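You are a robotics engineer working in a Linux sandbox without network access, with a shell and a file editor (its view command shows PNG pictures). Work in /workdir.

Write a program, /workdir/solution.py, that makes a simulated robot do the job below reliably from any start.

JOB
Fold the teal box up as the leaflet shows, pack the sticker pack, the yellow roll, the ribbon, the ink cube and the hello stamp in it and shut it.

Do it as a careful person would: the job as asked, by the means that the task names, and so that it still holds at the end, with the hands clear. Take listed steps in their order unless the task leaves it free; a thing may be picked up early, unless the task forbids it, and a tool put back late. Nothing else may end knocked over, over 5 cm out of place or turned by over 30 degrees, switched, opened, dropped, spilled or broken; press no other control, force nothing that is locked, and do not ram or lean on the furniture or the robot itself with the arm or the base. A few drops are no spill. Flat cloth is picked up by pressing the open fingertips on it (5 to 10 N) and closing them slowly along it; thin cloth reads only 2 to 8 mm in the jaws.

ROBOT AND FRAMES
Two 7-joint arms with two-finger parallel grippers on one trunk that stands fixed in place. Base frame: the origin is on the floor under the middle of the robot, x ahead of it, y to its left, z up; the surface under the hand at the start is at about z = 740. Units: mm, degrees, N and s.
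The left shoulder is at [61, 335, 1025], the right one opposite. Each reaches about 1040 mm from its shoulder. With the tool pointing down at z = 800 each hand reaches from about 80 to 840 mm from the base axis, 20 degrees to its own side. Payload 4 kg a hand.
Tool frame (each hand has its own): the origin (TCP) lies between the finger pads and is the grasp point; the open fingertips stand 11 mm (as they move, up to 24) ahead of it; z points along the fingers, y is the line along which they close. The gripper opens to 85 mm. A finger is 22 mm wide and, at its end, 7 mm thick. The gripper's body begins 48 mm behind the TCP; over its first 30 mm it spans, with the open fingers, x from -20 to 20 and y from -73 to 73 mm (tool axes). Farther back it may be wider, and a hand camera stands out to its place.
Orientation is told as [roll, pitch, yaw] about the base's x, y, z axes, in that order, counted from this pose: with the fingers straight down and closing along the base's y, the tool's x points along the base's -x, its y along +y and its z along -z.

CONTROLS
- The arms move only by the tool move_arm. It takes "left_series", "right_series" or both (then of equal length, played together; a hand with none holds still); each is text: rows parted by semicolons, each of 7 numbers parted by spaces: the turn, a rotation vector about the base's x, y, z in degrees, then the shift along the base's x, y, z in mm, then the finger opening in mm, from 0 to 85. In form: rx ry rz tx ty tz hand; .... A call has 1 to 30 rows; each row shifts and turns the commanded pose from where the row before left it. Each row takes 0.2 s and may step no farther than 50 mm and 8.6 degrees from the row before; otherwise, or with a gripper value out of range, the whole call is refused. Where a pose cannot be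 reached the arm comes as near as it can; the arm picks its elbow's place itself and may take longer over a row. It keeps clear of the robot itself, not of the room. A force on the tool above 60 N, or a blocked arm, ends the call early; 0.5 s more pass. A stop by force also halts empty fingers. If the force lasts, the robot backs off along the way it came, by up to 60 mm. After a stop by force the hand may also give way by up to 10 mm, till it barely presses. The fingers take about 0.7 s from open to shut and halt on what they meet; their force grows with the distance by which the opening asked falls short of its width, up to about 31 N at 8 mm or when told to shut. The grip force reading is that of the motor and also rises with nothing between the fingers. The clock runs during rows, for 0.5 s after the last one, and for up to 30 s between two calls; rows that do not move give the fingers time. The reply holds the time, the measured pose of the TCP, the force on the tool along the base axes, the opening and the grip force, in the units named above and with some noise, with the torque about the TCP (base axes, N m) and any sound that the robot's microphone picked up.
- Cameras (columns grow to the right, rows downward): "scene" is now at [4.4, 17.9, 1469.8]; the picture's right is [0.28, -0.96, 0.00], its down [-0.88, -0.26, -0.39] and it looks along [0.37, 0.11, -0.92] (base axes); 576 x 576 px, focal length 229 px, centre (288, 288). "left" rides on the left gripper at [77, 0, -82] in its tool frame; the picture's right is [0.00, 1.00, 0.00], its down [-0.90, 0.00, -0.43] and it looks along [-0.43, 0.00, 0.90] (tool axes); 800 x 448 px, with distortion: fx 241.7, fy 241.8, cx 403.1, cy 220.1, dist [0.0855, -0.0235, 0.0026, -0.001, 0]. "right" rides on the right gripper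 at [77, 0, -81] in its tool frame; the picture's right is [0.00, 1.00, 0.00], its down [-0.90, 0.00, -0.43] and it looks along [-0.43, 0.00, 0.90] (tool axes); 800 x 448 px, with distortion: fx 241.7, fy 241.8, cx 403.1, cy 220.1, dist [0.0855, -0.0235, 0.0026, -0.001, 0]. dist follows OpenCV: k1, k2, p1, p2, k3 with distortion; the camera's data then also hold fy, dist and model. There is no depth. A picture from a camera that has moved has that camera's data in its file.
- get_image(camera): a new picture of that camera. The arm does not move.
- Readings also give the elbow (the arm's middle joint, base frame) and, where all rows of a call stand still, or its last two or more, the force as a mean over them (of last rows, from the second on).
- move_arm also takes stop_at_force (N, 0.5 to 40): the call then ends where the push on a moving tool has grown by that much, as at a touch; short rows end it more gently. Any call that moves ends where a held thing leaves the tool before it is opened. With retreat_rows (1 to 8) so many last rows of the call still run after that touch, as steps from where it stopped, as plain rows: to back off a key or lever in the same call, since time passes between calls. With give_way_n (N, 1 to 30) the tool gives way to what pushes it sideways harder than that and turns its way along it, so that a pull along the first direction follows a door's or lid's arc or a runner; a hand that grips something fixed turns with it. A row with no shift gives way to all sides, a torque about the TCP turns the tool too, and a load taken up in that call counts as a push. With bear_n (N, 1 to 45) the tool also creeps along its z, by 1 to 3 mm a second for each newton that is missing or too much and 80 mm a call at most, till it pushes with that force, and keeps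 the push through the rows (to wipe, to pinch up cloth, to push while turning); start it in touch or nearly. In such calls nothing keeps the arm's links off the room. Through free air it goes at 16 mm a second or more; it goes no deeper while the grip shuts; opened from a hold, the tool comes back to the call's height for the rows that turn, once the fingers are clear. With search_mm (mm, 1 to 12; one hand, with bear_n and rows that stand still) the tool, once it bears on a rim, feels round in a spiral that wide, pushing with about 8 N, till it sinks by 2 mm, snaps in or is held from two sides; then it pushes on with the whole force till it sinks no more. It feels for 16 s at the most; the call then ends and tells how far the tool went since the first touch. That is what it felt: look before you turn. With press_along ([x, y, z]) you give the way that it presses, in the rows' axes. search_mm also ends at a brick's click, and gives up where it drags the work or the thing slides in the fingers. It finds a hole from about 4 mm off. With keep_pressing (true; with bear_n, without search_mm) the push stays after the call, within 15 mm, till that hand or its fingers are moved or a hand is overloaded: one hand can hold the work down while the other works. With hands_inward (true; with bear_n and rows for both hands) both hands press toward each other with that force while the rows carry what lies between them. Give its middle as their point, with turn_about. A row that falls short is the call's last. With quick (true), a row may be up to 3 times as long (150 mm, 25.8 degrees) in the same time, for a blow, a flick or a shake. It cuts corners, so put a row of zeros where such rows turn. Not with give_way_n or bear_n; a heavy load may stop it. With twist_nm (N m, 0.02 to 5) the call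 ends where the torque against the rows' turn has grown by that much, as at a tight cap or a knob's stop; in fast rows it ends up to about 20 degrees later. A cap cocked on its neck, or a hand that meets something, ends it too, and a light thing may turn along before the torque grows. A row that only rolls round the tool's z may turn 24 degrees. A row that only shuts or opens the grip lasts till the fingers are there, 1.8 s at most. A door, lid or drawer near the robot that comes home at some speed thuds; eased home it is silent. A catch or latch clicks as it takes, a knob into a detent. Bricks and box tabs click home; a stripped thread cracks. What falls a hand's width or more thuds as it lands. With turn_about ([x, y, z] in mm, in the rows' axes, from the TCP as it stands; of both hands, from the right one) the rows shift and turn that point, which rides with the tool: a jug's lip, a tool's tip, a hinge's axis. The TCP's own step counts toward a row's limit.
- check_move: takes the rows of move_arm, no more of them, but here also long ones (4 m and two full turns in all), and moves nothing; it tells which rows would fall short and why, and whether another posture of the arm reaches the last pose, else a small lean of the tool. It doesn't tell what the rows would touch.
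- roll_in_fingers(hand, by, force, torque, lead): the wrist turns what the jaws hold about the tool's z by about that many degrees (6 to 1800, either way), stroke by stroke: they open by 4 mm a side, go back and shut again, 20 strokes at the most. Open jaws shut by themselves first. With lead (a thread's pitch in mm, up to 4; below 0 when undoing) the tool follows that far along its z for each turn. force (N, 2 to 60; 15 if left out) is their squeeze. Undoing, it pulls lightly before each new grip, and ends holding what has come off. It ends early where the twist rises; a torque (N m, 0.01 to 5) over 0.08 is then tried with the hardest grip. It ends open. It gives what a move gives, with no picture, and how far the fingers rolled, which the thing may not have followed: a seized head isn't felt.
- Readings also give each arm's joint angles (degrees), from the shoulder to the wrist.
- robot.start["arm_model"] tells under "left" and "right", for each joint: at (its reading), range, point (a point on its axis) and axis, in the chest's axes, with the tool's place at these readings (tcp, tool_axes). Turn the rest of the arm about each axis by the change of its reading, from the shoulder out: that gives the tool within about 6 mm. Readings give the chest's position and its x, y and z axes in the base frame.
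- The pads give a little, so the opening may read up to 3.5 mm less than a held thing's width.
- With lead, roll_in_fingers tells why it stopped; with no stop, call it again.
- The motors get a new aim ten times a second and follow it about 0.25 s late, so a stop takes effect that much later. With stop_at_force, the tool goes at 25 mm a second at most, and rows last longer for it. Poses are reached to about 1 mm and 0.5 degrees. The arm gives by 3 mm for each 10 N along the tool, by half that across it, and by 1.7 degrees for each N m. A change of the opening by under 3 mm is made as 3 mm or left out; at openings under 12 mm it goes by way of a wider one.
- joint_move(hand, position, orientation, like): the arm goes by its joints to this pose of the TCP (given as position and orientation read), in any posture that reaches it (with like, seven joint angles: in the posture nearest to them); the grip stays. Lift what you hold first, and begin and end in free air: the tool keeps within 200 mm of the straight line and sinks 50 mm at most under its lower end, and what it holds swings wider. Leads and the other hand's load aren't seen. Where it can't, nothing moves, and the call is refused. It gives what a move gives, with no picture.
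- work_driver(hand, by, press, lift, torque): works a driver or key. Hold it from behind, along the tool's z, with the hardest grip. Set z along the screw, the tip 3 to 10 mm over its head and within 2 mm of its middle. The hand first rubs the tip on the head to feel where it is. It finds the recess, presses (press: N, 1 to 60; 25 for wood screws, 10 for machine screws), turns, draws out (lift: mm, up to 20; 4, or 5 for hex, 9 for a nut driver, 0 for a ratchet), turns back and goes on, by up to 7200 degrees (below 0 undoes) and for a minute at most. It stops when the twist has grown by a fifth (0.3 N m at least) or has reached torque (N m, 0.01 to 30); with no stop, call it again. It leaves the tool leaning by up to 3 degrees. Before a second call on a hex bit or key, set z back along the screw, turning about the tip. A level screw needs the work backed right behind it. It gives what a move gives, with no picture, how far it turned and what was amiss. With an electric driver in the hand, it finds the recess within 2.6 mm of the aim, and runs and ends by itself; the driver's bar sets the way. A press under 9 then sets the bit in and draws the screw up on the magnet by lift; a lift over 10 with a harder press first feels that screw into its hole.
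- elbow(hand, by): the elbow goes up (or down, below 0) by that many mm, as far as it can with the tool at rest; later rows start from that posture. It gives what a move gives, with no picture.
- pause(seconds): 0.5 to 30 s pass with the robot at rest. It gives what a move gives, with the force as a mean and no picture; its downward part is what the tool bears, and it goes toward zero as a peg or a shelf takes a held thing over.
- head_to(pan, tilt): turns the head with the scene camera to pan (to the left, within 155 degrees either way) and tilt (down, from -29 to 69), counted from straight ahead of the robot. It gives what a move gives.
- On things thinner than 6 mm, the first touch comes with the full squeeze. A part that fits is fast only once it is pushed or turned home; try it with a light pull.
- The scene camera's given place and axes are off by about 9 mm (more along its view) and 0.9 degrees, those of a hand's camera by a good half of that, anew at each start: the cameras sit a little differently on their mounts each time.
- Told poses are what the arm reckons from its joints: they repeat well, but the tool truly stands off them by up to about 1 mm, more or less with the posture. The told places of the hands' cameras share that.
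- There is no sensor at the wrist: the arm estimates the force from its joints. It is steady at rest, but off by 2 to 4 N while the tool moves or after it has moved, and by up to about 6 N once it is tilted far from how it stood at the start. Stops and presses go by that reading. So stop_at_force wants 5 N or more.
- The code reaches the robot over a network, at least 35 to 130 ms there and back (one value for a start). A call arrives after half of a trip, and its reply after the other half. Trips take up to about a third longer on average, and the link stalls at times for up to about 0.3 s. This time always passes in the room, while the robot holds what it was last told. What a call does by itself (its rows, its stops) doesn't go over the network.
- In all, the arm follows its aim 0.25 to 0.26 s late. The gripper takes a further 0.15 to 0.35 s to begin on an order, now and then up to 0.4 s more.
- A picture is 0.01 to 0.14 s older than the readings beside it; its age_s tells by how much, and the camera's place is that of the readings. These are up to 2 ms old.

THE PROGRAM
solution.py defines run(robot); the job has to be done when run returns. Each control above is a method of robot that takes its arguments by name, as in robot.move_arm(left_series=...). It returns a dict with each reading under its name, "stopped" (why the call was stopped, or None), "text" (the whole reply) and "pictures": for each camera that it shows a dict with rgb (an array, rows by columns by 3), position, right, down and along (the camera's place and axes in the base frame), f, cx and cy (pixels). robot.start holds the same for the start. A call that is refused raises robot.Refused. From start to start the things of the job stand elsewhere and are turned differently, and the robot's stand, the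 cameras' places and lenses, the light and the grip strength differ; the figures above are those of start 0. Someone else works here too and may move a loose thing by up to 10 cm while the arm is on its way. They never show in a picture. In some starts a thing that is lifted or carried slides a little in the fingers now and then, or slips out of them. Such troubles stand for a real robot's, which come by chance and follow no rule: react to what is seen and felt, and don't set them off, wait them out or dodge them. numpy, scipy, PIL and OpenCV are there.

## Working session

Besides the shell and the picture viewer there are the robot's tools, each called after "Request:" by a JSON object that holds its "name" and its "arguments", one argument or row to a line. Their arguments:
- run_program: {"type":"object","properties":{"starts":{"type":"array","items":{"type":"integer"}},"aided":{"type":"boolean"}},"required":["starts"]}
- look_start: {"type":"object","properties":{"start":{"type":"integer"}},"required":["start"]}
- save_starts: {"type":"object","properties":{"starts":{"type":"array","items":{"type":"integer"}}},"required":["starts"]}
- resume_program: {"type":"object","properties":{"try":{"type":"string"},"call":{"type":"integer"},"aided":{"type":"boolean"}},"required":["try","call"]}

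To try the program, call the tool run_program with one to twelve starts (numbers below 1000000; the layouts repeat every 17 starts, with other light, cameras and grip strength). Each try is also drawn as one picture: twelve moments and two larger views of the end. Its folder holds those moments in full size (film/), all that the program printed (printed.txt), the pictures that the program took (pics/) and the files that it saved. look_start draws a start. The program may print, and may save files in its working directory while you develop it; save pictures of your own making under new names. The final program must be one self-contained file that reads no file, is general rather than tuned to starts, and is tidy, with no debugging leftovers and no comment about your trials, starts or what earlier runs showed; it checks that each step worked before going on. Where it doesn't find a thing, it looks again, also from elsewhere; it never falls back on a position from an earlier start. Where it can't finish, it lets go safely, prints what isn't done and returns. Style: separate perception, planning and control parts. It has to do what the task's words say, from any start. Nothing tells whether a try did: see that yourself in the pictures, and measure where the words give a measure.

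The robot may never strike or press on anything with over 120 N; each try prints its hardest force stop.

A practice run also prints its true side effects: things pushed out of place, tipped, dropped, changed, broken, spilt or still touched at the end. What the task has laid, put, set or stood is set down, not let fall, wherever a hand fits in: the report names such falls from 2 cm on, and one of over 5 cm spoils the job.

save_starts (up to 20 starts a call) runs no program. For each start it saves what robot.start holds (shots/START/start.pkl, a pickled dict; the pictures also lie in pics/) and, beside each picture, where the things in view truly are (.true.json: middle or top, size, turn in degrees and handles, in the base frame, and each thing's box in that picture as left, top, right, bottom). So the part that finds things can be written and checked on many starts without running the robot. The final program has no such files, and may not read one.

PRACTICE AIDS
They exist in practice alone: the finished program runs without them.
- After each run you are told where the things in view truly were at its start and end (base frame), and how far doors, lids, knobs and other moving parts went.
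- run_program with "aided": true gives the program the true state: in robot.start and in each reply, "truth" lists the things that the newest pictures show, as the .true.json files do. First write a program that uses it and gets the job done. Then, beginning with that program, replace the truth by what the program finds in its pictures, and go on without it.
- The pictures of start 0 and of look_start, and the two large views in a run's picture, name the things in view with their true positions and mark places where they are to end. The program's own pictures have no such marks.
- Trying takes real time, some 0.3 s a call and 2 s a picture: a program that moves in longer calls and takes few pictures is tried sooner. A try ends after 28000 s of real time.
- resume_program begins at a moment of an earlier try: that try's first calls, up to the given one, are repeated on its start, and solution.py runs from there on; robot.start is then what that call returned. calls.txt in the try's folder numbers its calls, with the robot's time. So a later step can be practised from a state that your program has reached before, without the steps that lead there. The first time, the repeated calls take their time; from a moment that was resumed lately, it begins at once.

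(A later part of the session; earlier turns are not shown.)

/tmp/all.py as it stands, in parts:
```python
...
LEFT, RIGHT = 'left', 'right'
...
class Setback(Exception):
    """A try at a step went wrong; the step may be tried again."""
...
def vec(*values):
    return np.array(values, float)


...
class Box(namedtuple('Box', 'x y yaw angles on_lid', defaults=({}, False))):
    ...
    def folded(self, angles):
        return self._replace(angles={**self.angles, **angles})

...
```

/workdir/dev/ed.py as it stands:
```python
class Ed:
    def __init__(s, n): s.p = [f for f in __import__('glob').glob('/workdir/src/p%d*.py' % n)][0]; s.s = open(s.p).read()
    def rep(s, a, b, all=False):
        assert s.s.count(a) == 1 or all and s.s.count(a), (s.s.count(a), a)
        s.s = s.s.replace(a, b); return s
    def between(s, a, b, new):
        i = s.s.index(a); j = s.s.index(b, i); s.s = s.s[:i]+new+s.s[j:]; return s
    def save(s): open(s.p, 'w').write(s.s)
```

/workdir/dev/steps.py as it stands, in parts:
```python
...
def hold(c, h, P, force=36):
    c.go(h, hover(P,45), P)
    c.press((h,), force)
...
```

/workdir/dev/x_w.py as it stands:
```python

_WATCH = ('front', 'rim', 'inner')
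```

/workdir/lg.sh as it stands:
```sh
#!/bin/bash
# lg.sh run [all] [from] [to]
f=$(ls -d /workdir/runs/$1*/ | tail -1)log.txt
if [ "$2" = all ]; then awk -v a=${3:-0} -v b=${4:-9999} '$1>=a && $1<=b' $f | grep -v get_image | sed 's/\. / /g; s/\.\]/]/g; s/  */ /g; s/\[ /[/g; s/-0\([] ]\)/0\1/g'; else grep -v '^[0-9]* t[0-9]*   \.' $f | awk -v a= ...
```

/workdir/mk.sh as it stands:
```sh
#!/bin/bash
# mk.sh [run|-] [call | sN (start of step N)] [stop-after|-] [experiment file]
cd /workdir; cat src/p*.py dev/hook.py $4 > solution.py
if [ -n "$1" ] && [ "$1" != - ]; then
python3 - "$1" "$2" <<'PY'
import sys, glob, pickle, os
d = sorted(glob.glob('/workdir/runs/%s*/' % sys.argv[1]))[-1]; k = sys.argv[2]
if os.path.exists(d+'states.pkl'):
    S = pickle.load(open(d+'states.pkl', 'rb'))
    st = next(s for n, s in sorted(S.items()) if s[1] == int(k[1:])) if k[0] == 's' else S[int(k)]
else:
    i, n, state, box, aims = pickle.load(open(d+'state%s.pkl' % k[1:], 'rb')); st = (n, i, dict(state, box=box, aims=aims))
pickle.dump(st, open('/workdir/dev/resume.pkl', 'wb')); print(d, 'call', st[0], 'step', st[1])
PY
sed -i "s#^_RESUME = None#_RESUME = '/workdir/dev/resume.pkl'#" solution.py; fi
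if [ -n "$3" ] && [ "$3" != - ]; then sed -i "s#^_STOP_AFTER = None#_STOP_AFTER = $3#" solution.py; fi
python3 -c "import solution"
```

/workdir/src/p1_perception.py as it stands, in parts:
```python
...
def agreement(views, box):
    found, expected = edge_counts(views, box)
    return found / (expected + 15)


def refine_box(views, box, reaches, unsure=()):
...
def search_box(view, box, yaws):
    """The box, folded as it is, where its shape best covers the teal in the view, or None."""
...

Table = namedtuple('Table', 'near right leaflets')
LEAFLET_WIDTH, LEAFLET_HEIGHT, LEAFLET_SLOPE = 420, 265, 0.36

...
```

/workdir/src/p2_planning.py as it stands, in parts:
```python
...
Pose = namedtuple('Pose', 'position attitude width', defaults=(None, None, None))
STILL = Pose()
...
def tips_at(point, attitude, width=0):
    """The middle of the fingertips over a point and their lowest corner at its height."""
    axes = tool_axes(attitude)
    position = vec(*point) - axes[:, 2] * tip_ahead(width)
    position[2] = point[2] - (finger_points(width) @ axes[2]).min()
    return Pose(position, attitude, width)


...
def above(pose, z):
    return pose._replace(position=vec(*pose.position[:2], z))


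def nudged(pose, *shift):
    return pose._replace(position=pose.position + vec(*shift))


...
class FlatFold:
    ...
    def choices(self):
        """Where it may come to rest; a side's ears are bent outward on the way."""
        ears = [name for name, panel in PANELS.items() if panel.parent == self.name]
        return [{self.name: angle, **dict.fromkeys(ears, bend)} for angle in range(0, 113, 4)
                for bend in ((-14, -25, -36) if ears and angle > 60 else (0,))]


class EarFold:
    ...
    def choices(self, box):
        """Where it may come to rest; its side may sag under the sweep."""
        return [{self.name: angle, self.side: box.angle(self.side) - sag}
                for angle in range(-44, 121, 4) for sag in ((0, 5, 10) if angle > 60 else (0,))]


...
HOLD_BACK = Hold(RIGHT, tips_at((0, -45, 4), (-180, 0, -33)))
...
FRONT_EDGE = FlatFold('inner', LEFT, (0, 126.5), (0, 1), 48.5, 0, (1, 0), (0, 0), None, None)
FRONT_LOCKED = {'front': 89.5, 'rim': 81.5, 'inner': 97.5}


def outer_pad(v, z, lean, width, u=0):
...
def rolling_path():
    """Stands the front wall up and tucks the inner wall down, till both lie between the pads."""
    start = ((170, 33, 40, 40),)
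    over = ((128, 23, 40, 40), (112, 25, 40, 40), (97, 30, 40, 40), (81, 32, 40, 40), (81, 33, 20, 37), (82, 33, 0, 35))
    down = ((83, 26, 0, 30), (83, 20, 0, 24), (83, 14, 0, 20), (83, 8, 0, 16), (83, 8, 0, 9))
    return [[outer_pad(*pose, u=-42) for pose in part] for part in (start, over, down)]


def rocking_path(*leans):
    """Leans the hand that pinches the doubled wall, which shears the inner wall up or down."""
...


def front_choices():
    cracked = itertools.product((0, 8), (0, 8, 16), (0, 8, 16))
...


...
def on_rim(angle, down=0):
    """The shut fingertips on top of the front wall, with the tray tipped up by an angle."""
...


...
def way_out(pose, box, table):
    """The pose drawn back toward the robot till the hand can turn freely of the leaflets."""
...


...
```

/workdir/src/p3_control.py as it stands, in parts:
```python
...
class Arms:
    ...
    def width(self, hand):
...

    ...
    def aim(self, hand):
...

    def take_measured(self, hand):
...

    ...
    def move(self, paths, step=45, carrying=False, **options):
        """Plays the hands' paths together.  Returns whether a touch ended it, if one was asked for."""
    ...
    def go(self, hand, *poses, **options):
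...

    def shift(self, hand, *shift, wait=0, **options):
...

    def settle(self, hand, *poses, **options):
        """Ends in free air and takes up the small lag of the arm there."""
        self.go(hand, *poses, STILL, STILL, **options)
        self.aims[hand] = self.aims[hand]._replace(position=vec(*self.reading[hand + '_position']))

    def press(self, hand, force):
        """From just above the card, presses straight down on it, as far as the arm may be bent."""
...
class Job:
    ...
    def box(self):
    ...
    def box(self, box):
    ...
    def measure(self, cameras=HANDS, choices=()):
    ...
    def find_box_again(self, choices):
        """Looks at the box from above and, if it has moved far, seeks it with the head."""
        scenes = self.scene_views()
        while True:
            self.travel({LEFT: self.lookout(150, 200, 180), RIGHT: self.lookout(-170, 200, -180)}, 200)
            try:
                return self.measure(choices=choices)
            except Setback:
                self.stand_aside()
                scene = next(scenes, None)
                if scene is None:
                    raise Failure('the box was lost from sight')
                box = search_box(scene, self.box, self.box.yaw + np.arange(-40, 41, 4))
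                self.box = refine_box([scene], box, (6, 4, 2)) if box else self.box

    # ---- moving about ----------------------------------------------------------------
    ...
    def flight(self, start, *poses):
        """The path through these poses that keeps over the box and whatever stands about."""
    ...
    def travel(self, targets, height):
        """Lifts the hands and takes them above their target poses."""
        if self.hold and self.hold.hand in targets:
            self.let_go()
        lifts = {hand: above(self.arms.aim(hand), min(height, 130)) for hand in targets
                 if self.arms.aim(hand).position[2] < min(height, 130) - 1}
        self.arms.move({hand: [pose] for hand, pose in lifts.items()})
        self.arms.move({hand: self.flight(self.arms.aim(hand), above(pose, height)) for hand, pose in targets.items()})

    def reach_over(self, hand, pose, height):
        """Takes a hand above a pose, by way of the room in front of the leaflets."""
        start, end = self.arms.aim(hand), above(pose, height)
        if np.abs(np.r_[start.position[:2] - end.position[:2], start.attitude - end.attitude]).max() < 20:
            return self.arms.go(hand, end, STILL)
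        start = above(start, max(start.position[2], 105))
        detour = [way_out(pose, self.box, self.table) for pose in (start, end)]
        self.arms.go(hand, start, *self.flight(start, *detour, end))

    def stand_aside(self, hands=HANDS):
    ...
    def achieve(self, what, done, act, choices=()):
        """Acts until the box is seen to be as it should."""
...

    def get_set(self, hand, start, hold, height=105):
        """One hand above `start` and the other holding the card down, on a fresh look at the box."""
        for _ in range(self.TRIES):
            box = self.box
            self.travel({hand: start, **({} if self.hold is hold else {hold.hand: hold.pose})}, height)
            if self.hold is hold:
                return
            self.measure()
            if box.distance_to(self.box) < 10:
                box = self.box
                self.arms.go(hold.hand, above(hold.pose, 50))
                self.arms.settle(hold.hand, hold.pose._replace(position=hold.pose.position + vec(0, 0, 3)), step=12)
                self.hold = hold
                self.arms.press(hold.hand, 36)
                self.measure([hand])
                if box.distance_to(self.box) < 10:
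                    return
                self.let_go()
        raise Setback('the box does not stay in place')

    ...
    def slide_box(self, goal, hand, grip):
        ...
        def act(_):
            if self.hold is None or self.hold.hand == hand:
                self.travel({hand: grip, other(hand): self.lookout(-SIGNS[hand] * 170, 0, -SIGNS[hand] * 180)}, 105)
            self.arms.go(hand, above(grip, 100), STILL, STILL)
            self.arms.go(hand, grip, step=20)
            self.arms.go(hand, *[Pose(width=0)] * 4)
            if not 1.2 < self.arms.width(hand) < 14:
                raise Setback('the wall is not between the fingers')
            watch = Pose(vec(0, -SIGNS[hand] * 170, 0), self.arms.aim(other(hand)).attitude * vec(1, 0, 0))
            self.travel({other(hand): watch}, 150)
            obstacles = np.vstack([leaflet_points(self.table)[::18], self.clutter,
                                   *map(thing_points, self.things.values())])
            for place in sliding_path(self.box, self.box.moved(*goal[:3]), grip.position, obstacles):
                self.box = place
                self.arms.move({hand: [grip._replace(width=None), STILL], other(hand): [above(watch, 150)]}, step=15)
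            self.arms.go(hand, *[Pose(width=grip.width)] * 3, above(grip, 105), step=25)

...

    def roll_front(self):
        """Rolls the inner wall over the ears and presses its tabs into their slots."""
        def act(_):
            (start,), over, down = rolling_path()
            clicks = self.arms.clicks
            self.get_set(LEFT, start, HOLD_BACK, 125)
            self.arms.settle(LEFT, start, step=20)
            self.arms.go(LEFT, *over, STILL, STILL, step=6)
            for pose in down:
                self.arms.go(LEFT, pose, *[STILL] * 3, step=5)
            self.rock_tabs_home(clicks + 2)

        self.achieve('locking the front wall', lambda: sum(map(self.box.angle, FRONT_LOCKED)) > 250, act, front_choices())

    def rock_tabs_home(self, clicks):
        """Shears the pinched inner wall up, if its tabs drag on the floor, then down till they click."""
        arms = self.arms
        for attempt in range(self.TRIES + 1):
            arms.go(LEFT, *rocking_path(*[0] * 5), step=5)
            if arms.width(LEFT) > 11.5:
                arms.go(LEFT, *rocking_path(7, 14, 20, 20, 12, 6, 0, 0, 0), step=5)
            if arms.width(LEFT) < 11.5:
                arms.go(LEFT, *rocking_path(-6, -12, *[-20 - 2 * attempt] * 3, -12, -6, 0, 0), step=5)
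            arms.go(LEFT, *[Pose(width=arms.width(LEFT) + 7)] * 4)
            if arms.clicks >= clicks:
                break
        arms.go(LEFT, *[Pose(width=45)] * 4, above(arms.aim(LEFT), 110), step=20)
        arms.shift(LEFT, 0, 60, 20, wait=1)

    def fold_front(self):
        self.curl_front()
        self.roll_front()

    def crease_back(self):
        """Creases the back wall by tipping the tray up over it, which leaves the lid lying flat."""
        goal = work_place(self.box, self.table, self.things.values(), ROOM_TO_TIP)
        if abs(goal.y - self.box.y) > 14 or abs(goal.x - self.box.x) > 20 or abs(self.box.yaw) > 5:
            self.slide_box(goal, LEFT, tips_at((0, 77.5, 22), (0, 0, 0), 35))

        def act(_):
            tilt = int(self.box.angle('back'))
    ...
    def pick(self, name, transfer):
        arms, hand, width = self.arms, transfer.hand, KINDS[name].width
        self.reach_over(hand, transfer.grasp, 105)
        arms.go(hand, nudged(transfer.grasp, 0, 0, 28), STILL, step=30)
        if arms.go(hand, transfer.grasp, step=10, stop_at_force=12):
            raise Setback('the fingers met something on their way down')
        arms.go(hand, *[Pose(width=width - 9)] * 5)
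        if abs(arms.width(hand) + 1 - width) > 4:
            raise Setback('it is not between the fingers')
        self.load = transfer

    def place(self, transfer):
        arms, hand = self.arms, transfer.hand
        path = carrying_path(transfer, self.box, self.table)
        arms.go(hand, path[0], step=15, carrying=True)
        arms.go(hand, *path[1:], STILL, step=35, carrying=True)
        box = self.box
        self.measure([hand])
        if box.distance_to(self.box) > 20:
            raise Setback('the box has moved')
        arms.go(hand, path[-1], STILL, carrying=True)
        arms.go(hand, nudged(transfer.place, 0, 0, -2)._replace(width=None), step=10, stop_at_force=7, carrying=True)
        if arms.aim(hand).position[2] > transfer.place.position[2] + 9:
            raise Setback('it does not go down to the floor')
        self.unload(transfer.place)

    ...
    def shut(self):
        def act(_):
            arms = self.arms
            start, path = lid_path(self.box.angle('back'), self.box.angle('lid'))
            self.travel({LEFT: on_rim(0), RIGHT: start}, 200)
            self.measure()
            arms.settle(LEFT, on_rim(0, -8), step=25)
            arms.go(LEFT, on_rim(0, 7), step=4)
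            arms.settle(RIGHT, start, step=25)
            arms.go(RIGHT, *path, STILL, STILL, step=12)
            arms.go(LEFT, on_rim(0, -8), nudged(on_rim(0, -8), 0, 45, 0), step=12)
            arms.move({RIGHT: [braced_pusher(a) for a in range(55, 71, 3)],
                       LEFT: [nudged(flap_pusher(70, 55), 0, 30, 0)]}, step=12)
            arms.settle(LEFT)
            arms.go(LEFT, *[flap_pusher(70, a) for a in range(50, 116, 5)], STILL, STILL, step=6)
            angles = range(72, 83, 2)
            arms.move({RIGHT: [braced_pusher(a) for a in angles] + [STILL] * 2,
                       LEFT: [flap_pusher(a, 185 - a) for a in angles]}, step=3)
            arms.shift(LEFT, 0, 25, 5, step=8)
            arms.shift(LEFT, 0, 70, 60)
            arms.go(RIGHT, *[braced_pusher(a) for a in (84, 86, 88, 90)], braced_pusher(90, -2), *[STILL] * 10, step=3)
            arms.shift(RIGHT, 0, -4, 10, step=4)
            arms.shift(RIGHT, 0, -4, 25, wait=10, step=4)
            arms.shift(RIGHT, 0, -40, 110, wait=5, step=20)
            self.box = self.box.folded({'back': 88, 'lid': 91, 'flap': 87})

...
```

```bash
cd /workdir; cat > /tmp/e.py <<'EOF'
import sys; sys.path.insert(0, 'dev')
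from ed import Ed
e = Ed(2)
e.rep('''FRONT_LOCKED = {'front': 89.5, 'rim': 81.5, 'inner': 97.5}
''', '''FRONT_LOCKED = {'front': 89.5, 'rim': 81.5, 'inner': 97.5}
RIM_PRESSER = tips_at((44, 76.5, 48), (-180, 24, -5))
''').save()

e = Ed(3)
e.rep('''    def settle(self, hand, *poses, **options):
''', '''    def fly(self, paths, **options):
        """Moves through free air and makes up for it where a hand has strayed from its aim."""
        self.move(paths, **options)
        again = {hand: [self.aim(hand), STILL] for hand in paths
                 if math.dist(self.aims[hand].position, self.reading[hand + '_position']) > 3}
        for hand in again:
            self.take_measured(hand)
        self.move(again, **options)

    def settle(self, hand, *poses, **options):
''')
e.rep('''        self.arms.move({hand: self.flight(self.arms.aim(hand), above(pose, height)) for hand, pose in targets.items()})
''', '''        self.arms.fly({hand: self.flight(self.arms.aim(hand), above(pose, height)) for hand, pose in targets.items()})
''')
e.rep('''            return self.arms.go(hand, end, STILL)
        start = above(start, max(start.position[2], 105))
        detour = [way_out(pose, self.box, self.table) for pose in (start, end)]
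        self.arms.go(hand, start, *self.flight(start, *detour, end))
''', '''            path = [end, STILL]
        else:
            start = above(start, max(start.position[2], 105))
            detour = [way_out(pose, self.box, self.table) for pose in (start, end)]
            path = [start, *self.flight(start, *detour, end)]
        self.arms.fly({hand: path})
''')
e.rep('''            self.arms.go(hand, above(grip, 100), STILL, STILL)
''', '''            self.arms.settle(hand, above(grip, 100))
''')
e.rep('''        arms.go(hand, nudged(transfer.grasp, 0, 0, 28), STILL, step=30)
''', '''        arms.settle(hand, nudged(transfer.grasp, 0, 0, 28), step=30)
''')
e.rep('''        arms.go(hand, *path[1:], STILL, step=35, carrying=True)
''', '''        arms.fly({hand: [*path[1:], STILL]}, step=35, carrying=True)
''')
e.rep('''        arms.go(hand, path[-1], STILL, carrying=True)
''', '''        arms.settle(hand, path[-1], carrying=True)
''')
e.between('''    def roll_front(self):''', '''    def fold_front(self):''', '''    def roll_front(self):
        """Rolls the inner wall over the ears and works its tabs into their slots."""
        def act(_):
            arms, clicks = self.arms, self.arms.clicks + 2
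            (start,), over, down = rolling_path()
            self.get_set(LEFT, start, HOLD_BACK, 125)
            arms.settle(LEFT, start, step=20)
            arms.go(LEFT, *over, STILL, STILL, step=6)
            for pose in down:
                arms.go(LEFT, pose, *[STILL] * 3, step=5)
            if not self.rock_tabs_home(clicks) and arms.width(LEFT) < 19:
                self.press_tabs_home(clicks)
            arms.go(LEFT, *[Pose(width=45)] * 4, above(arms.aim(LEFT), 110), step=20)
            arms.shift(LEFT, 0, 60, 20, wait=1)

        self.achieve('locking the front wall', lambda: sum(map(self.box.angle, FRONT_LOCKED)) > 250, act, front_choices())

    def rock_tabs_home(self, clicks):
        """Shears the pinched inner wall up, if its tabs drag on the floor, then down till they click."""
        arms = self.arms
        for attempt in range(self.TRIES):
            arms.go(LEFT, *rocking_path(*[0] * 5), step=5)
            if arms.width(LEFT) > 11.5:
                arms.go(LEFT, *rocking_path(7, 14, 20, 20, 12, 6, 0, 0, 0), step=5)
            flush = arms.width(LEFT) < 11.5
            if flush:
                arms.go(LEFT, *rocking_path(-6, -12, *[-20 - 2 * attempt] * 3, -12, -6, 0, 0), step=5)
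            arms.go(LEFT, *[Pose(width=arms.width(LEFT) + 7)] * 4)
            if arms.clicks >= clicks or flush and attempt:
                break
        return arms.clicks >= clicks

    def press_tabs_home(self, clicks):
        """One hand presses on the rim while the other squeezes and eases the wall, till it clicks."""
        arms = self.arms
        arms.go(LEFT, *[Pose(width=0)] * 5)
        self.travel({RIGHT: RIM_PRESSER}, 105)
        arms.settle(RIGHT, nudged(RIM_PRESSER, 0, 0, 6), step=20)
        free = arms.force(RIGHT)
        arms.go(RIGHT, nudged(RIM_PRESSER, 0, 0, -7), STILL, STILL, step=3)
        for force in (25, 25, 28, 28, 32, 32, 20):
            arms.shift(RIGHT, 0, 0, np.clip(((arms.force(RIGHT) - free)[2] - force) / 2, -6, 6), wait=1, step=3)
            arms.go(LEFT, *[Pose(width=13.5)] * 4)
            if arms.clicks >= clicks:
                break
            arms.go(LEFT, *[Pose(width=0)] * 6)
        arms.go(RIGHT, nudged(RIM_PRESSER, 0, 0, 12), step=6)
        self.travel({RIGHT: HOLD_BACK.pose}, 105)
        if arms.clicks < clicks:
            self.hold_down(HOLD_BACK)

''')
e.rep('''                box = self.box
                self.arms.go(hold.hand, above(hold.pose, 50))
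                self.arms.settle(hold.hand, hold.pose._replace(position=hold.pose.position + vec(0, 0, 3)), step=12)
                self.hold = hold
                self.arms.press(hold.hand, 36)
                self.measure([hand])
''', '''                box = self.box
                self.hold_down(hold)
                self.measure([hand])
''')
e.rep('''    def get_set(self, hand, start, hold, height=105):
''', '''    def hold_down(self, hold):
        self.arms.go(hold.hand, above(hold.pose, 50))
        self.arms.settle(hold.hand, nudged(hold.pose, 0, 0, 3), step=12)
        self.hold = hold
        self.arms.press(hold.hand, 36)

    def get_set(self, hand, start, hold, height=105):
''')
e.rep('''                box = search_box(scene, self.box, self.box.yaw + np.arange(-40, 41, 4))
                self.box = refine_box([scene], box, (6, 4, 2)) if box else self.box
''', '''                self.box = seek_box(scene, self.box, choices) or self.box
''')
e.rep('''            arms.go(LEFT, on_rim(0, 7), step=4)
''', '''            free = arms.force(LEFT)
            arms.go(LEFT, on_rim(0, 7), STILL, STILL, step=4)
            if (arms.force(LEFT) - free)[2] < 5:
                raise Setback('the front wall is not held down')
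''')
e.save()

e = Ed(1)
e.rep('''Table = namedtuple('Table', 'near right leaflets')
''', '''def seek_box(view, box, choices):
    """The box after it has moved far, folded as before or as some of the choices say, or None."""
    shapes = [box] + [box.folded(angles) for angles in choices[::1 + len(choices) // 8]]
    found = [search_box(view, shape, box.yaw + np.arange(-40, 41, 4)) for shape in shapes]
    found = [refine_box([view], place, (6, 4, 2)) for place in found if place]
    return max(found, key=lambda place: agreement([view], place), default=None)


Table = namedtuple('Table', 'near right leaflets')
''').save()
EOF
python3 /tmp/e.py; grep -n "rock_tabs_home" runs/055_start{110,18,54,73,92}/log.txt | sed 's/ r \[.*w0.0//' | cut -c1-190 | sed 's/runs.055_//; s/log.txt:[0-9]*://; s/  */ /g'
```

```text
start110/131 t302 . rock_tabs_home 1576 l [-41. 75. 44.] F[-1. -4. 8.] w19.2 front=88.6 rim=95.8 inner=62.9 
start110/132 t305 . rock_tabs_home 1578 l [-41. 77. 46.] F[-3. 2. 10.] w15.1 front=88.6 rim=79.4 inner=87.8 
start110/133 t307 . rock_tabs_home 1581 l [-41. 75. 47.] F[-0. -3. 0.] w22.8 front=87.6 rim=77.2 inner=76.1 
start110/134 t309 . rock_tabs_home 1576 l [-41. 78. 46.] F[-1. 2. 1.] w13.9 front=88.8 rim=75.7 inner=94.0 
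start110/135 t312 . rock_tabs_home 1578 l [-41. 78. 46.] F[-1. 3. 13.] w13.3 front=89.4 rim=72.6 inner=99.1 
start110/136 t314 . rock_tabs_home 1581 l [-42. 78. 46.] F[ 0. -1. 1.] w20.4 front=89.7 rim=69.8 inner=108.4 
start110/137 t317 . rock_tabs_home 1576 l [-41. 79. 45.] F[1. 1. 1.] w9.2 front=90.0 rim=69.7 inner=110.4 
start110/138 t320 . rock_tabs_home 1580 l [-41. 78. 44.] F[-2. 4. 10.] w9.5 front=90.0 rim=79.2 inner=101.3 heard: click, click 
start110/139 t322 . rock_tabs_home 1581 l [-41. 78. 44.] F[-1. -1. 2.] w16.3 front=89.5 rim=79.2 inner=99.7 
start110/140 t325 . rock_tabs_home 1584 l [-42. 79. 111.] F[-1. -0. 2.] w45.2 front=89.5 rim=79.2 inner=99.7 
start110/141 t326 . rock_tabs_home 1585 l [-41. 139. 131.] F[-2. -1. 1.] w45.2 front=89.5 rim=79.2 inner=99.7 
start18/134 t296 . rock_tabs_home 1576 l [-41. 73. 43.] F[ 0. -7. 8.] w19.7 front=88.6 rim=97.2 inner=61.0 
start18/135 t298 . rock_tabs_home 1578 l [-42. 75. 45.] F[-1. -3. 11.] w16.7 front=88.5 rim=85.3 inner=78.5 
start18/136 t300 . rock_tabs_home 1581 l [-42. 73. 48.] F[-0. -2. 3.] w24.0 front=87.6 rim=84.3 inner=67.5 
start18/137 t302 . rock_tabs_home 1576 l [-42. 75. 47.] F[-1. 1. 3.] w15.9 front=88.5 rim=83.3 inner=81.6 
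start18/138 t305 . rock_tabs_home 1578 l [-42. 75. 47.] F[-1. -1. 14.] w14.9 front=88.6 rim=78.9 inner=88.6 
start18/139 t307 . rock_tabs_home 1581 l [-42. 74. 47.] F[ 0. -2. 2.] w22.7 front=87.8 rim=77.9 inner=78.1 
start18/140 t309 . rock_tabs_home 1576 l [-42. 76. 47.] F[-2. 1. 2.] w14.3 front=88.7 rim=77.8 inner=90.4 
start18/141 t312 . rock_tabs_home 1578 l [-43. 75. 46.] F[-4. -0. 13.] w14.9 front=88.7 rim=77.9 inner=90.2 
start18/142 t314 . rock_tabs_home 1581 l [-42. 75. 46.] F[ 2. -2. 2.] w22.4 front=87.9 rim=77.3 inner=81.0 
start18/143 t316 . rock_tabs_home 1576 l [-42. 76. 46.] F[-3. 0. 1.] w14.0 front=88.8 rim=75.4 inner=94.5 
start18/144 t319 . rock_tabs_home 1578 l [-42. 75. 45.] F[-3. -1. 10.] w14.3 front=88.8 rim=76.7 inner=92.3 
start18/145 t321 . rock_tabs_home 1581 l [-43. 74. 47.] F[-0. -3. 1.] w21.6 front=87.8 rim=74.5 inner=82.7 
start18/146 t323 . rock_tabs_home 1576 l [-43. 76. 46.] F[-2. 1. 1.] w13.5 front=88.9 rim=74.5 inner=95.9 
start18/147 t326 . rock_tabs_home 1578 l [-42. 76. 46.] F[-1. -2. 11.] w14.3 front=88.8 rim=76.5 inner=92.5 
start18/148 t328 . rock_tabs_home 1581 l [-43. 75. 46.] F[ 1. -3. 2.] w22.4 front=88.0 rim=75.9 inner=83.1 
start18/149 t330 . rock_tabs_home 1584 l [-42. 79. 110.] F[0. 0. 0.] w45.1 front=51.7 rim=57.4 inner=54.2 
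start18/150 t331 . rock_tabs_home 1585 l [-42. 139. 130.] F[-0. -1. -1.] w45.1 front=51.7 rim=57.4 inner=54.2 
start18/161 t361 . rock_tabs_home 1576 l [-42. 77. 39.] F[ 1. -4. 1.] w9.2 front=89.9 rim=71.1 inner=109.1 
start18/162 t364 . rock_tabs_home 1580 l [-42. 77. 37.] F[ 1. -5. -0.] w9.7 front=89.6 rim=79.8 inner=100.6 heard: click, click 
start18/163 t367 . rock_tabs_home 1581 l [-42. 77. 36.] F[-1. -1. -0.] w16.5 front=89.4 rim=79.9 inner=99.0 
start18/164 t369 . rock_tabs_home 1584 l [-43. 79. 110.] F[-0. -1. -0.] w45.1 front=89.4 rim=79.9 inner=99.0 
start18/165 t370 . rock_tabs_home 1585 l [-42. 139. 130.] F[ 1. -1. -1.] w45.1 front=89.4 rim=79.9 inner=99.0 
start54/135 t304 . rock_tabs_home 1576 l [-42. 78. 39.] F[ 1. -1. 1.] w9.2 front=89.9 rim=72.1 inner=108.1 
start54/136 t307 . rock_tabs_home 1580 l [-42. 78. 37.] F[ 1. -4. -6.] w9.2 front=89.9 rim=80.5 inner=100.0 heard: click, click 
start54/137 t310 . rock_tabs_home 1581 l [-42. 78. 37.] F[ 1. -2. -2.] w16.0 front=89.4 rim=80.6 inner=98.4 
start54/138 t313 . rock_tabs_home 1584 l [-43. 78. 110.] F[-0. 1. -2.] w45.2 front=89.4 rim=80.6 inner=98.4 
start54/139 t314 . rock_tabs_home 1585 l [-42. 138. 130.] F[ 1. 1. -1.] w45.2 front=89.4 rim=80.6 inner=98.4 
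start73/133 t301 . rock_tabs_home 1576 l [-42. 73. 41.] F[-1. -7. 4.] w18.9 front=88.5 rim=89.7 inner=71.9 
start73/134 t304 . rock_tabs_home 1578 l [-43. 75. 43.] F[-1. -2. 6.] w13.3 front=89.1 rim=72.5 inner=99.8 
start73/135 t306 . rock_tabs_home 1581 l [-43. 75. 43.] F[-0. 1. 1.] w19.9 front=89.7 rim=69.8 inner=108.4 
start73/136 t309 . rock_tabs_home 1576 l [-42. 77. 43.] F[-2. 4. 2.] w9.1 front=89.9 rim=70.4 inner=109.8 
start73/137 t311 . rock_tabs_home 1580 l [-42. 77. 42.] F[-3. 0. 5.] w9.4 front=89.6 rim=80.5 inner=100.0 heard: click, click 
start73/138 t314 . rock_tabs_home 1581 l [-42. 77. 43.] F[-1. 0. -1.] w16.4 front=89.4 rim=80.4 inner=98.6 
start73/139 t316 . rock_tabs_home 1584 l [-42. 79. 110.] F[-1. -1. -1.] w45.1 front=89.4 rim=80.4 inner=98.6 
start73/140 t317 . rock_tabs_home 1585 l [-42. 139. 130.] F[-1. -1. -0.] w45.1 front=89.4 rim=80.4 inner=98.6 
start92/122 t281 . rock_tabs_home 1576 l [-42. 74. 44.] F[ 1. -5. 9.] w19.5 front=88.6 rim=95.8 inner=62.9 
start92/123 t284 . rock_tabs_home 1578 l [-42. 76. 45.] F[ 0. 1. 10.] w16.0 front=88.5 rim=82.0 inner=83.7 
start92/124 t286 . rock_tabs_home 1581 l [-43. 74. 47.] F[ 0. -2. 0.] w23.2 front=87.5 rim=77.2 inner=75.1 
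start92/125 t288 . rock_tabs_home 1576 l [-43. 77. 46.] F[-1. 1. 4.] w14.5 front=88.7 rim=77.1 inner=91.6 
start92/126 t291 . rock_tabs_home 1578 l [-42. 77. 46.] F[-2. 2. 14.] w14.5 front=89.0 rim=76.2 inner=92.8 
start92/127 t293 . rock_tabs_home 1581 l [-42. 77. 46.] F[ 1. -1. -2.] w21.5 front=89.2 rim=71.3 inner=102.1 
start92/128 t295 . rock_tabs_home 1576 l [-43. 78. 45.] F[-2. 2. -0.] w9.2 front=89.9 rim=70.1 inner=110.0 
start92/129 t298 . rock_tabs_home 1580 l [-42. 78. 43.] F[-3. 2. 8.] w9.5 front=89.8 rim=79.7 inner=100.8 heard: click, click 
start92/130 t301 . rock_tabs_home 1581 l [-43. 78. 44.] F[ 1. -1. -0.] w16.5 front=89.5 rim=79.8 inner=99.2 
start92/131 t304 . rock_tabs_home 1584 l [-42. 79. 110.] F[ 0. 1. -1.] w45.2 front=89.5 rim=79.8 inner=99.2 
start92/132 t305 . rock_tabs_home 1585 l [-41. 139. 130.] F[ 2. -1. 1.] w45.2 front=89.5 rim=79.8 inner=99.2 
```

```bash
cd /workdir; cat > /tmp/e.py <<'EOF'
import sys; sys.path.insert(0, 'dev')
from ed import Ed
e = Ed(3)
e.rep('''            if not self.rock_tabs_home(clicks) and arms.width(LEFT) < 19:
                self.press_tabs_home(clicks)
''', '''            if self.rock_tabs_home() and arms.clicks < clicks:
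                self.press_tabs_home(clicks)
''')
e.between('''    def rock_tabs_home(self, clicks):''', '''    def press_tabs_home(self, clicks):''', '''    def rock_tabs_home(self):
        """Shears the pinched inner wall up while its tabs drag on the floor, then down to the slots.

        Returns whether the inner wall has come to lie against the outer one.
        """
        arms = self.arms
        for _ in range(self.TRIES + 1):
            arms.go(LEFT, *rocking_path(*[0] * 5), step=5)
            if arms.width(LEFT) > 11.5:
                arms.go(LEFT, *rocking_path(7, 14, 20, 20, 12, 6, 0, 0, 0), step=5)
            if arms.width(LEFT) < 11.5:
                arms.go(LEFT, *rocking_path(-6, -12, -22, -22, -22, -12, -6, 0, 0), step=5)
                arms.go(LEFT, *[Pose(width=16)] * 4)
                return True
            arms.go(LEFT, *[Pose(width=arms.width(LEFT) + 7)] * 4)
        return False

''')
e.save()
EOF
python3 /tmp/e.py; ./mk.sh 055_start36 s3 3 dev/x_w.py
```

```text
/workdir/runs/055_start36/ call 110 step 3
```

Request:
{"name": "resume_program", "arguments": {
  "try": "055_start36",
  "call": 110,
  "aided": true
}}

```text
start 36: the program ran to its end; ended at 332 s after 42 calls; force stops 0; side effects: none; picture: runs/056_start36/film.png
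truly, at the start (base frame, mm): teal box middle [365.0, -180.0, 741.0], turned 176.0 degrees; sticker pack middle [609.0, 106.0, 748.0], turned 28.0 degrees; teal box inside top [365.0, -181.0, 743.0], turned 176.0 degrees; yellow roll middle [395.0, 116.0, 751.0], turned -44.0 degrees; ribbon middle [499.0, 210.0, 749.0], turned 63.0 degrees; ink cube middle [414.0, 37.0, 749.0], turned 133.0 degrees; hello stamp middle [321.0, 75.0, 750.0], turned -177.0 degrees; black thumb nut middle [500.0, 400.0, 867.0], turned -90.0 degrees; white drive gear middle [500.0, 400.0, 853.0], turned -90.0 degrees; orange collar middle [500.0, 400.0, 841.0], turned -90.0 degrees; ball bearing middle [500.0, 400.0, 829.0], turned -90.0 degrees; brass sleeve middle [500.0, 400.0, 815.0], turned -90.0 degrees; new roller middle [450.0, 280.0, 754.0], turned -90.0 degrees; green guide wheel middle [500.0, 400.0, 801.0], turned -90.0 degrees; worn roller middle [500.0, 400.0, 782.0], turned -90.0 degrees; teal box left side middle [474.0, -188.0, 741.0], turned to 0.0 degrees (shut 90.0, open 0.0)
truly, at the end (base frame, mm): teal box middle [430.0, -236.0, 742.0], turned 179.0 degrees; sticker pack middle [609.0, 106.0, 748.0], turned 28.0 degrees; teal box inside top [430.0, -238.0, 743.0], turned 179.0 degrees; yellow roll middle [395.0, 116.0, 751.0], turned -44.0 degrees; ribbon middle [499.0, 210.0, 749.0], turned 63.0 degrees; ink cube middle [414.0, 37.0, 749.0], turned 133.0 degrees; hello stamp middle [321.0, 75.0, 750.0], turned -177.0 degrees; teal box right back ear middle [367.0, -314.0, 764.0], turned to 87.6 degrees (shut 90.0, open 0.0); teal box left back ear middle [490.0, -315.0, 764.0], turned to 91.0 degrees (shut 90.0, open 0.0); teal box wall top middle [431.0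, -157.0, 787.0], turned to 82.7 degrees (shut 90.0, open 0.0); teal box back wall middle [428.0, -340.0, 742.0], turned to -0.1 degrees (shut 90.0, open 0.0); teal box right front ear middle [372.0, -157.0, 765.0], turned to 89.6 degrees (shut 90.0, open 0.0); teal box front wall middle [431.0, -154.0, 764.0], turned to 89.4 degrees (shut 90.0, open 0.0); teal box right side middle [343.0, -235.0, 764.0], turned to 88.8 degrees (shut 90.0, open 0.0); teal box inner wall middle [431.0, -161.0, 765.0], turned to 96.4 degrees (shut 90.0, open 0.0); teal box left side middle [517.0, -237.0, 764.0], turned to 88.8 degrees (shut 90.0, open 0.0)
truly, parts that move: teal box left side turns from 90 (shut) to 0 (open) degrees: 0 at the start, 0 to 155.8 on the way, 88.8 at the end; teal box lid turns from 90 (shut) to 0 (open) degrees: 0 at the start, -0.2 to 0 on the way, -0.2 at the end; teal box back wall turns from 90 (shut) to 0 (open) degrees: -0 at the start, -0.6 to 0.4 on the way, -0.1 at the end; teal box inner wall turns from 90 (shut) to 0 (open) degrees: 0 at the start, 0 to 126.6 on the way, 96.4 at the end; teal box wall top turns from 90 (shut) to 0 (open) degrees: -0 at the start, -0 to 82.7 on the way, 82.7 at the end; teal box front wall turns from 90 (shut) to 0 (open) degrees: -0 at the start, -0.2 to 90.6 on the way, 89.4 at the end; teal box right lid wing turns from 90 (shut) to 0 (open) degrees: 0 at the start, 0 to 0.1 on the way, 0.1 at the end; teal box left lid wing turns from 90 (shut) to 0 (open) degrees: 0 at the start, 0 to 0 on the way, 0 at the end
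done t=331
```

```bash
cd /workdir; ./lg.sh 056_start36 all 130 160 | cut -c1-220
```

```text
130 t294 act 1592 l [-42 74 42] F[0 -1 16] w17.6 r [1 -60 23] F[-1 1 36] w0.0 front=90.5 rim=37.4 inner=124.2 
131 t296 act 1592 l [-42 78 38] F[1 -3 10] w10.4 r [1 -60 23] F[-1 1 37] w0.0 front=90.6 rim=54.5 inner=122.1 
132 t298 rock_tabs_home 1607 l [-42 78 37] F[1 -5 2] w9.2 r [1 -60 23] F[-1 1 37] w0.0 front=90.6 rim=57.5 inner=121.8 
133 t301 rock_tabs_home 1611 l [-42 78 37] F[2 -7 0] w9.2 r [1 -60 23] F[-2 0 37] w0.0 front=90.6 rim=58.9 inner=120.4 
134 t303 rock_tabs_home 1612 l [-42 77 38] F[2 -5 2] w16.4 r [1 -60 23] F[-1 0 36] w0.0 front=90.0 rim=52.6 inner=117.9 
135 t305 press_tabs_home 1620 l [-42 78 37] F[-2 -4 3] w9.2 r [1 -60 23] F[-1 0 36] w0.0 front=90.6 rim=57.5 inner=121.7 
136 t307 let_go 1392 l [-42 78 38] F[1 -1 3] w9.2 r [0 -60 36] F[2 2 0] w0.0 front=90.6 rim=58.4 inner=120.9 
137 t308 travel 1411 l [-42 78 37] F[2 -1 2] w9.2 r [0 -60 105] F[1 1 -2] w0.0 front=90.6 rim=58.5 inner=120.8 
138 t311 fly 1276 l [-42 78 37] F[1 0 1] w9.2 r [54 75 105] F[1 4 0] w0.0 front=90.6 rim=58.7 inner=120.7 
139 t312 press_tabs_home 1622 l [-42 78 37] F[2 0 2] w9.2 r [54 75 82] F[1 3 0] w0.0 front=90.6 rim=58.7 inner=120.6 
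140 t315 press_tabs_home 1624 l [-42 78 37] F[1 -1 1] w9.2 r [54 75 77] F[-2 1 18] w0.0 front=90.6 rim=59.2 inner=120.2 
141 t316 press_tabs_home 1626 l [-42 78 37] F[2 -1 2] w9.2 r [54 75 76] F[-3 0 25] w0.0 front=90.6 rim=59.5 inner=119.9 
142 t317 press_tabs_home 1627 l [-42 78 38] F[-1 -2 1] w14.4 r [54 76 75] F[-2 2 22] w0.0 front=89.2 rim=71.8 inner=100.8 
143 t320 press_tabs_home 1630 l [-42 79 38] F[1 1 2] w9.2 r [55 75 76] F[-1 0 22] w0.0 front=90.1 rim=70.8 inner=109.4 
144 t321 press_tabs_home 1626 l [-42 79 38] F[1 2 2] w9.2 r [55 75 76] F[-1 -1 26] w0.0 front=90.1 rim=70.9 inner=109.3 
145 t322 press_tabs_home 1627 l [-42 78 37] F[2 -3 2] w13.2 r [55 75 74] F[1 1 24] w0.0 front=89.4 rim=82.7 inner=96.4 heard: click, click 
146 t324 press_tabs_home 1631 l [-42 78 37] F[2 -3 2] w13.2 r [54 74 87] F[3 3 0] w0.0 front=89.4 rim=82.7 inner=96.4 
147 t325 travel 1411 l [-42 78 37] F[2 -3 2] w13.2 r [54 75 105] F[2 2 1] w0.0 front=89.4 rim=82.7 inner=96.4 
148 t327 fly 1276 l [-42 78 37] F[1 -1 2] w13.2 r [0 -58 105] F[2 4 0] w0.0 front=89.4 rim=82.7 inner=96.4 
149 t330 act 1595 l [-42 80 111] F[2 -1 1] w45.2 r [1 -58 105] F[3 4 -1] w0.0 front=89.4 rim=82.7 inner=96.4 
150 t331 act 1596 l [-42 140 131] F[1 -3 0] w45.2 r [1 -58 105] F[2 4 0] w0.0 front=89.4 rim=82.7 inner=96.4 
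152 t331 M 0.74 0.82 all 0.81 [430 -234.8 -0.9] err [0 1.2 0.1] fs 89/89 ns 89/89 ffe 86/90 fbe 92/91 nfe 87/90 nbe 88/88 front 92/89 rim 82/83 inner 98/96
152 t331 !! done t=331
```

```bash
cd /workdir; ./mk.sh - - - dev/x_w.py
```

```text
(no output)
```

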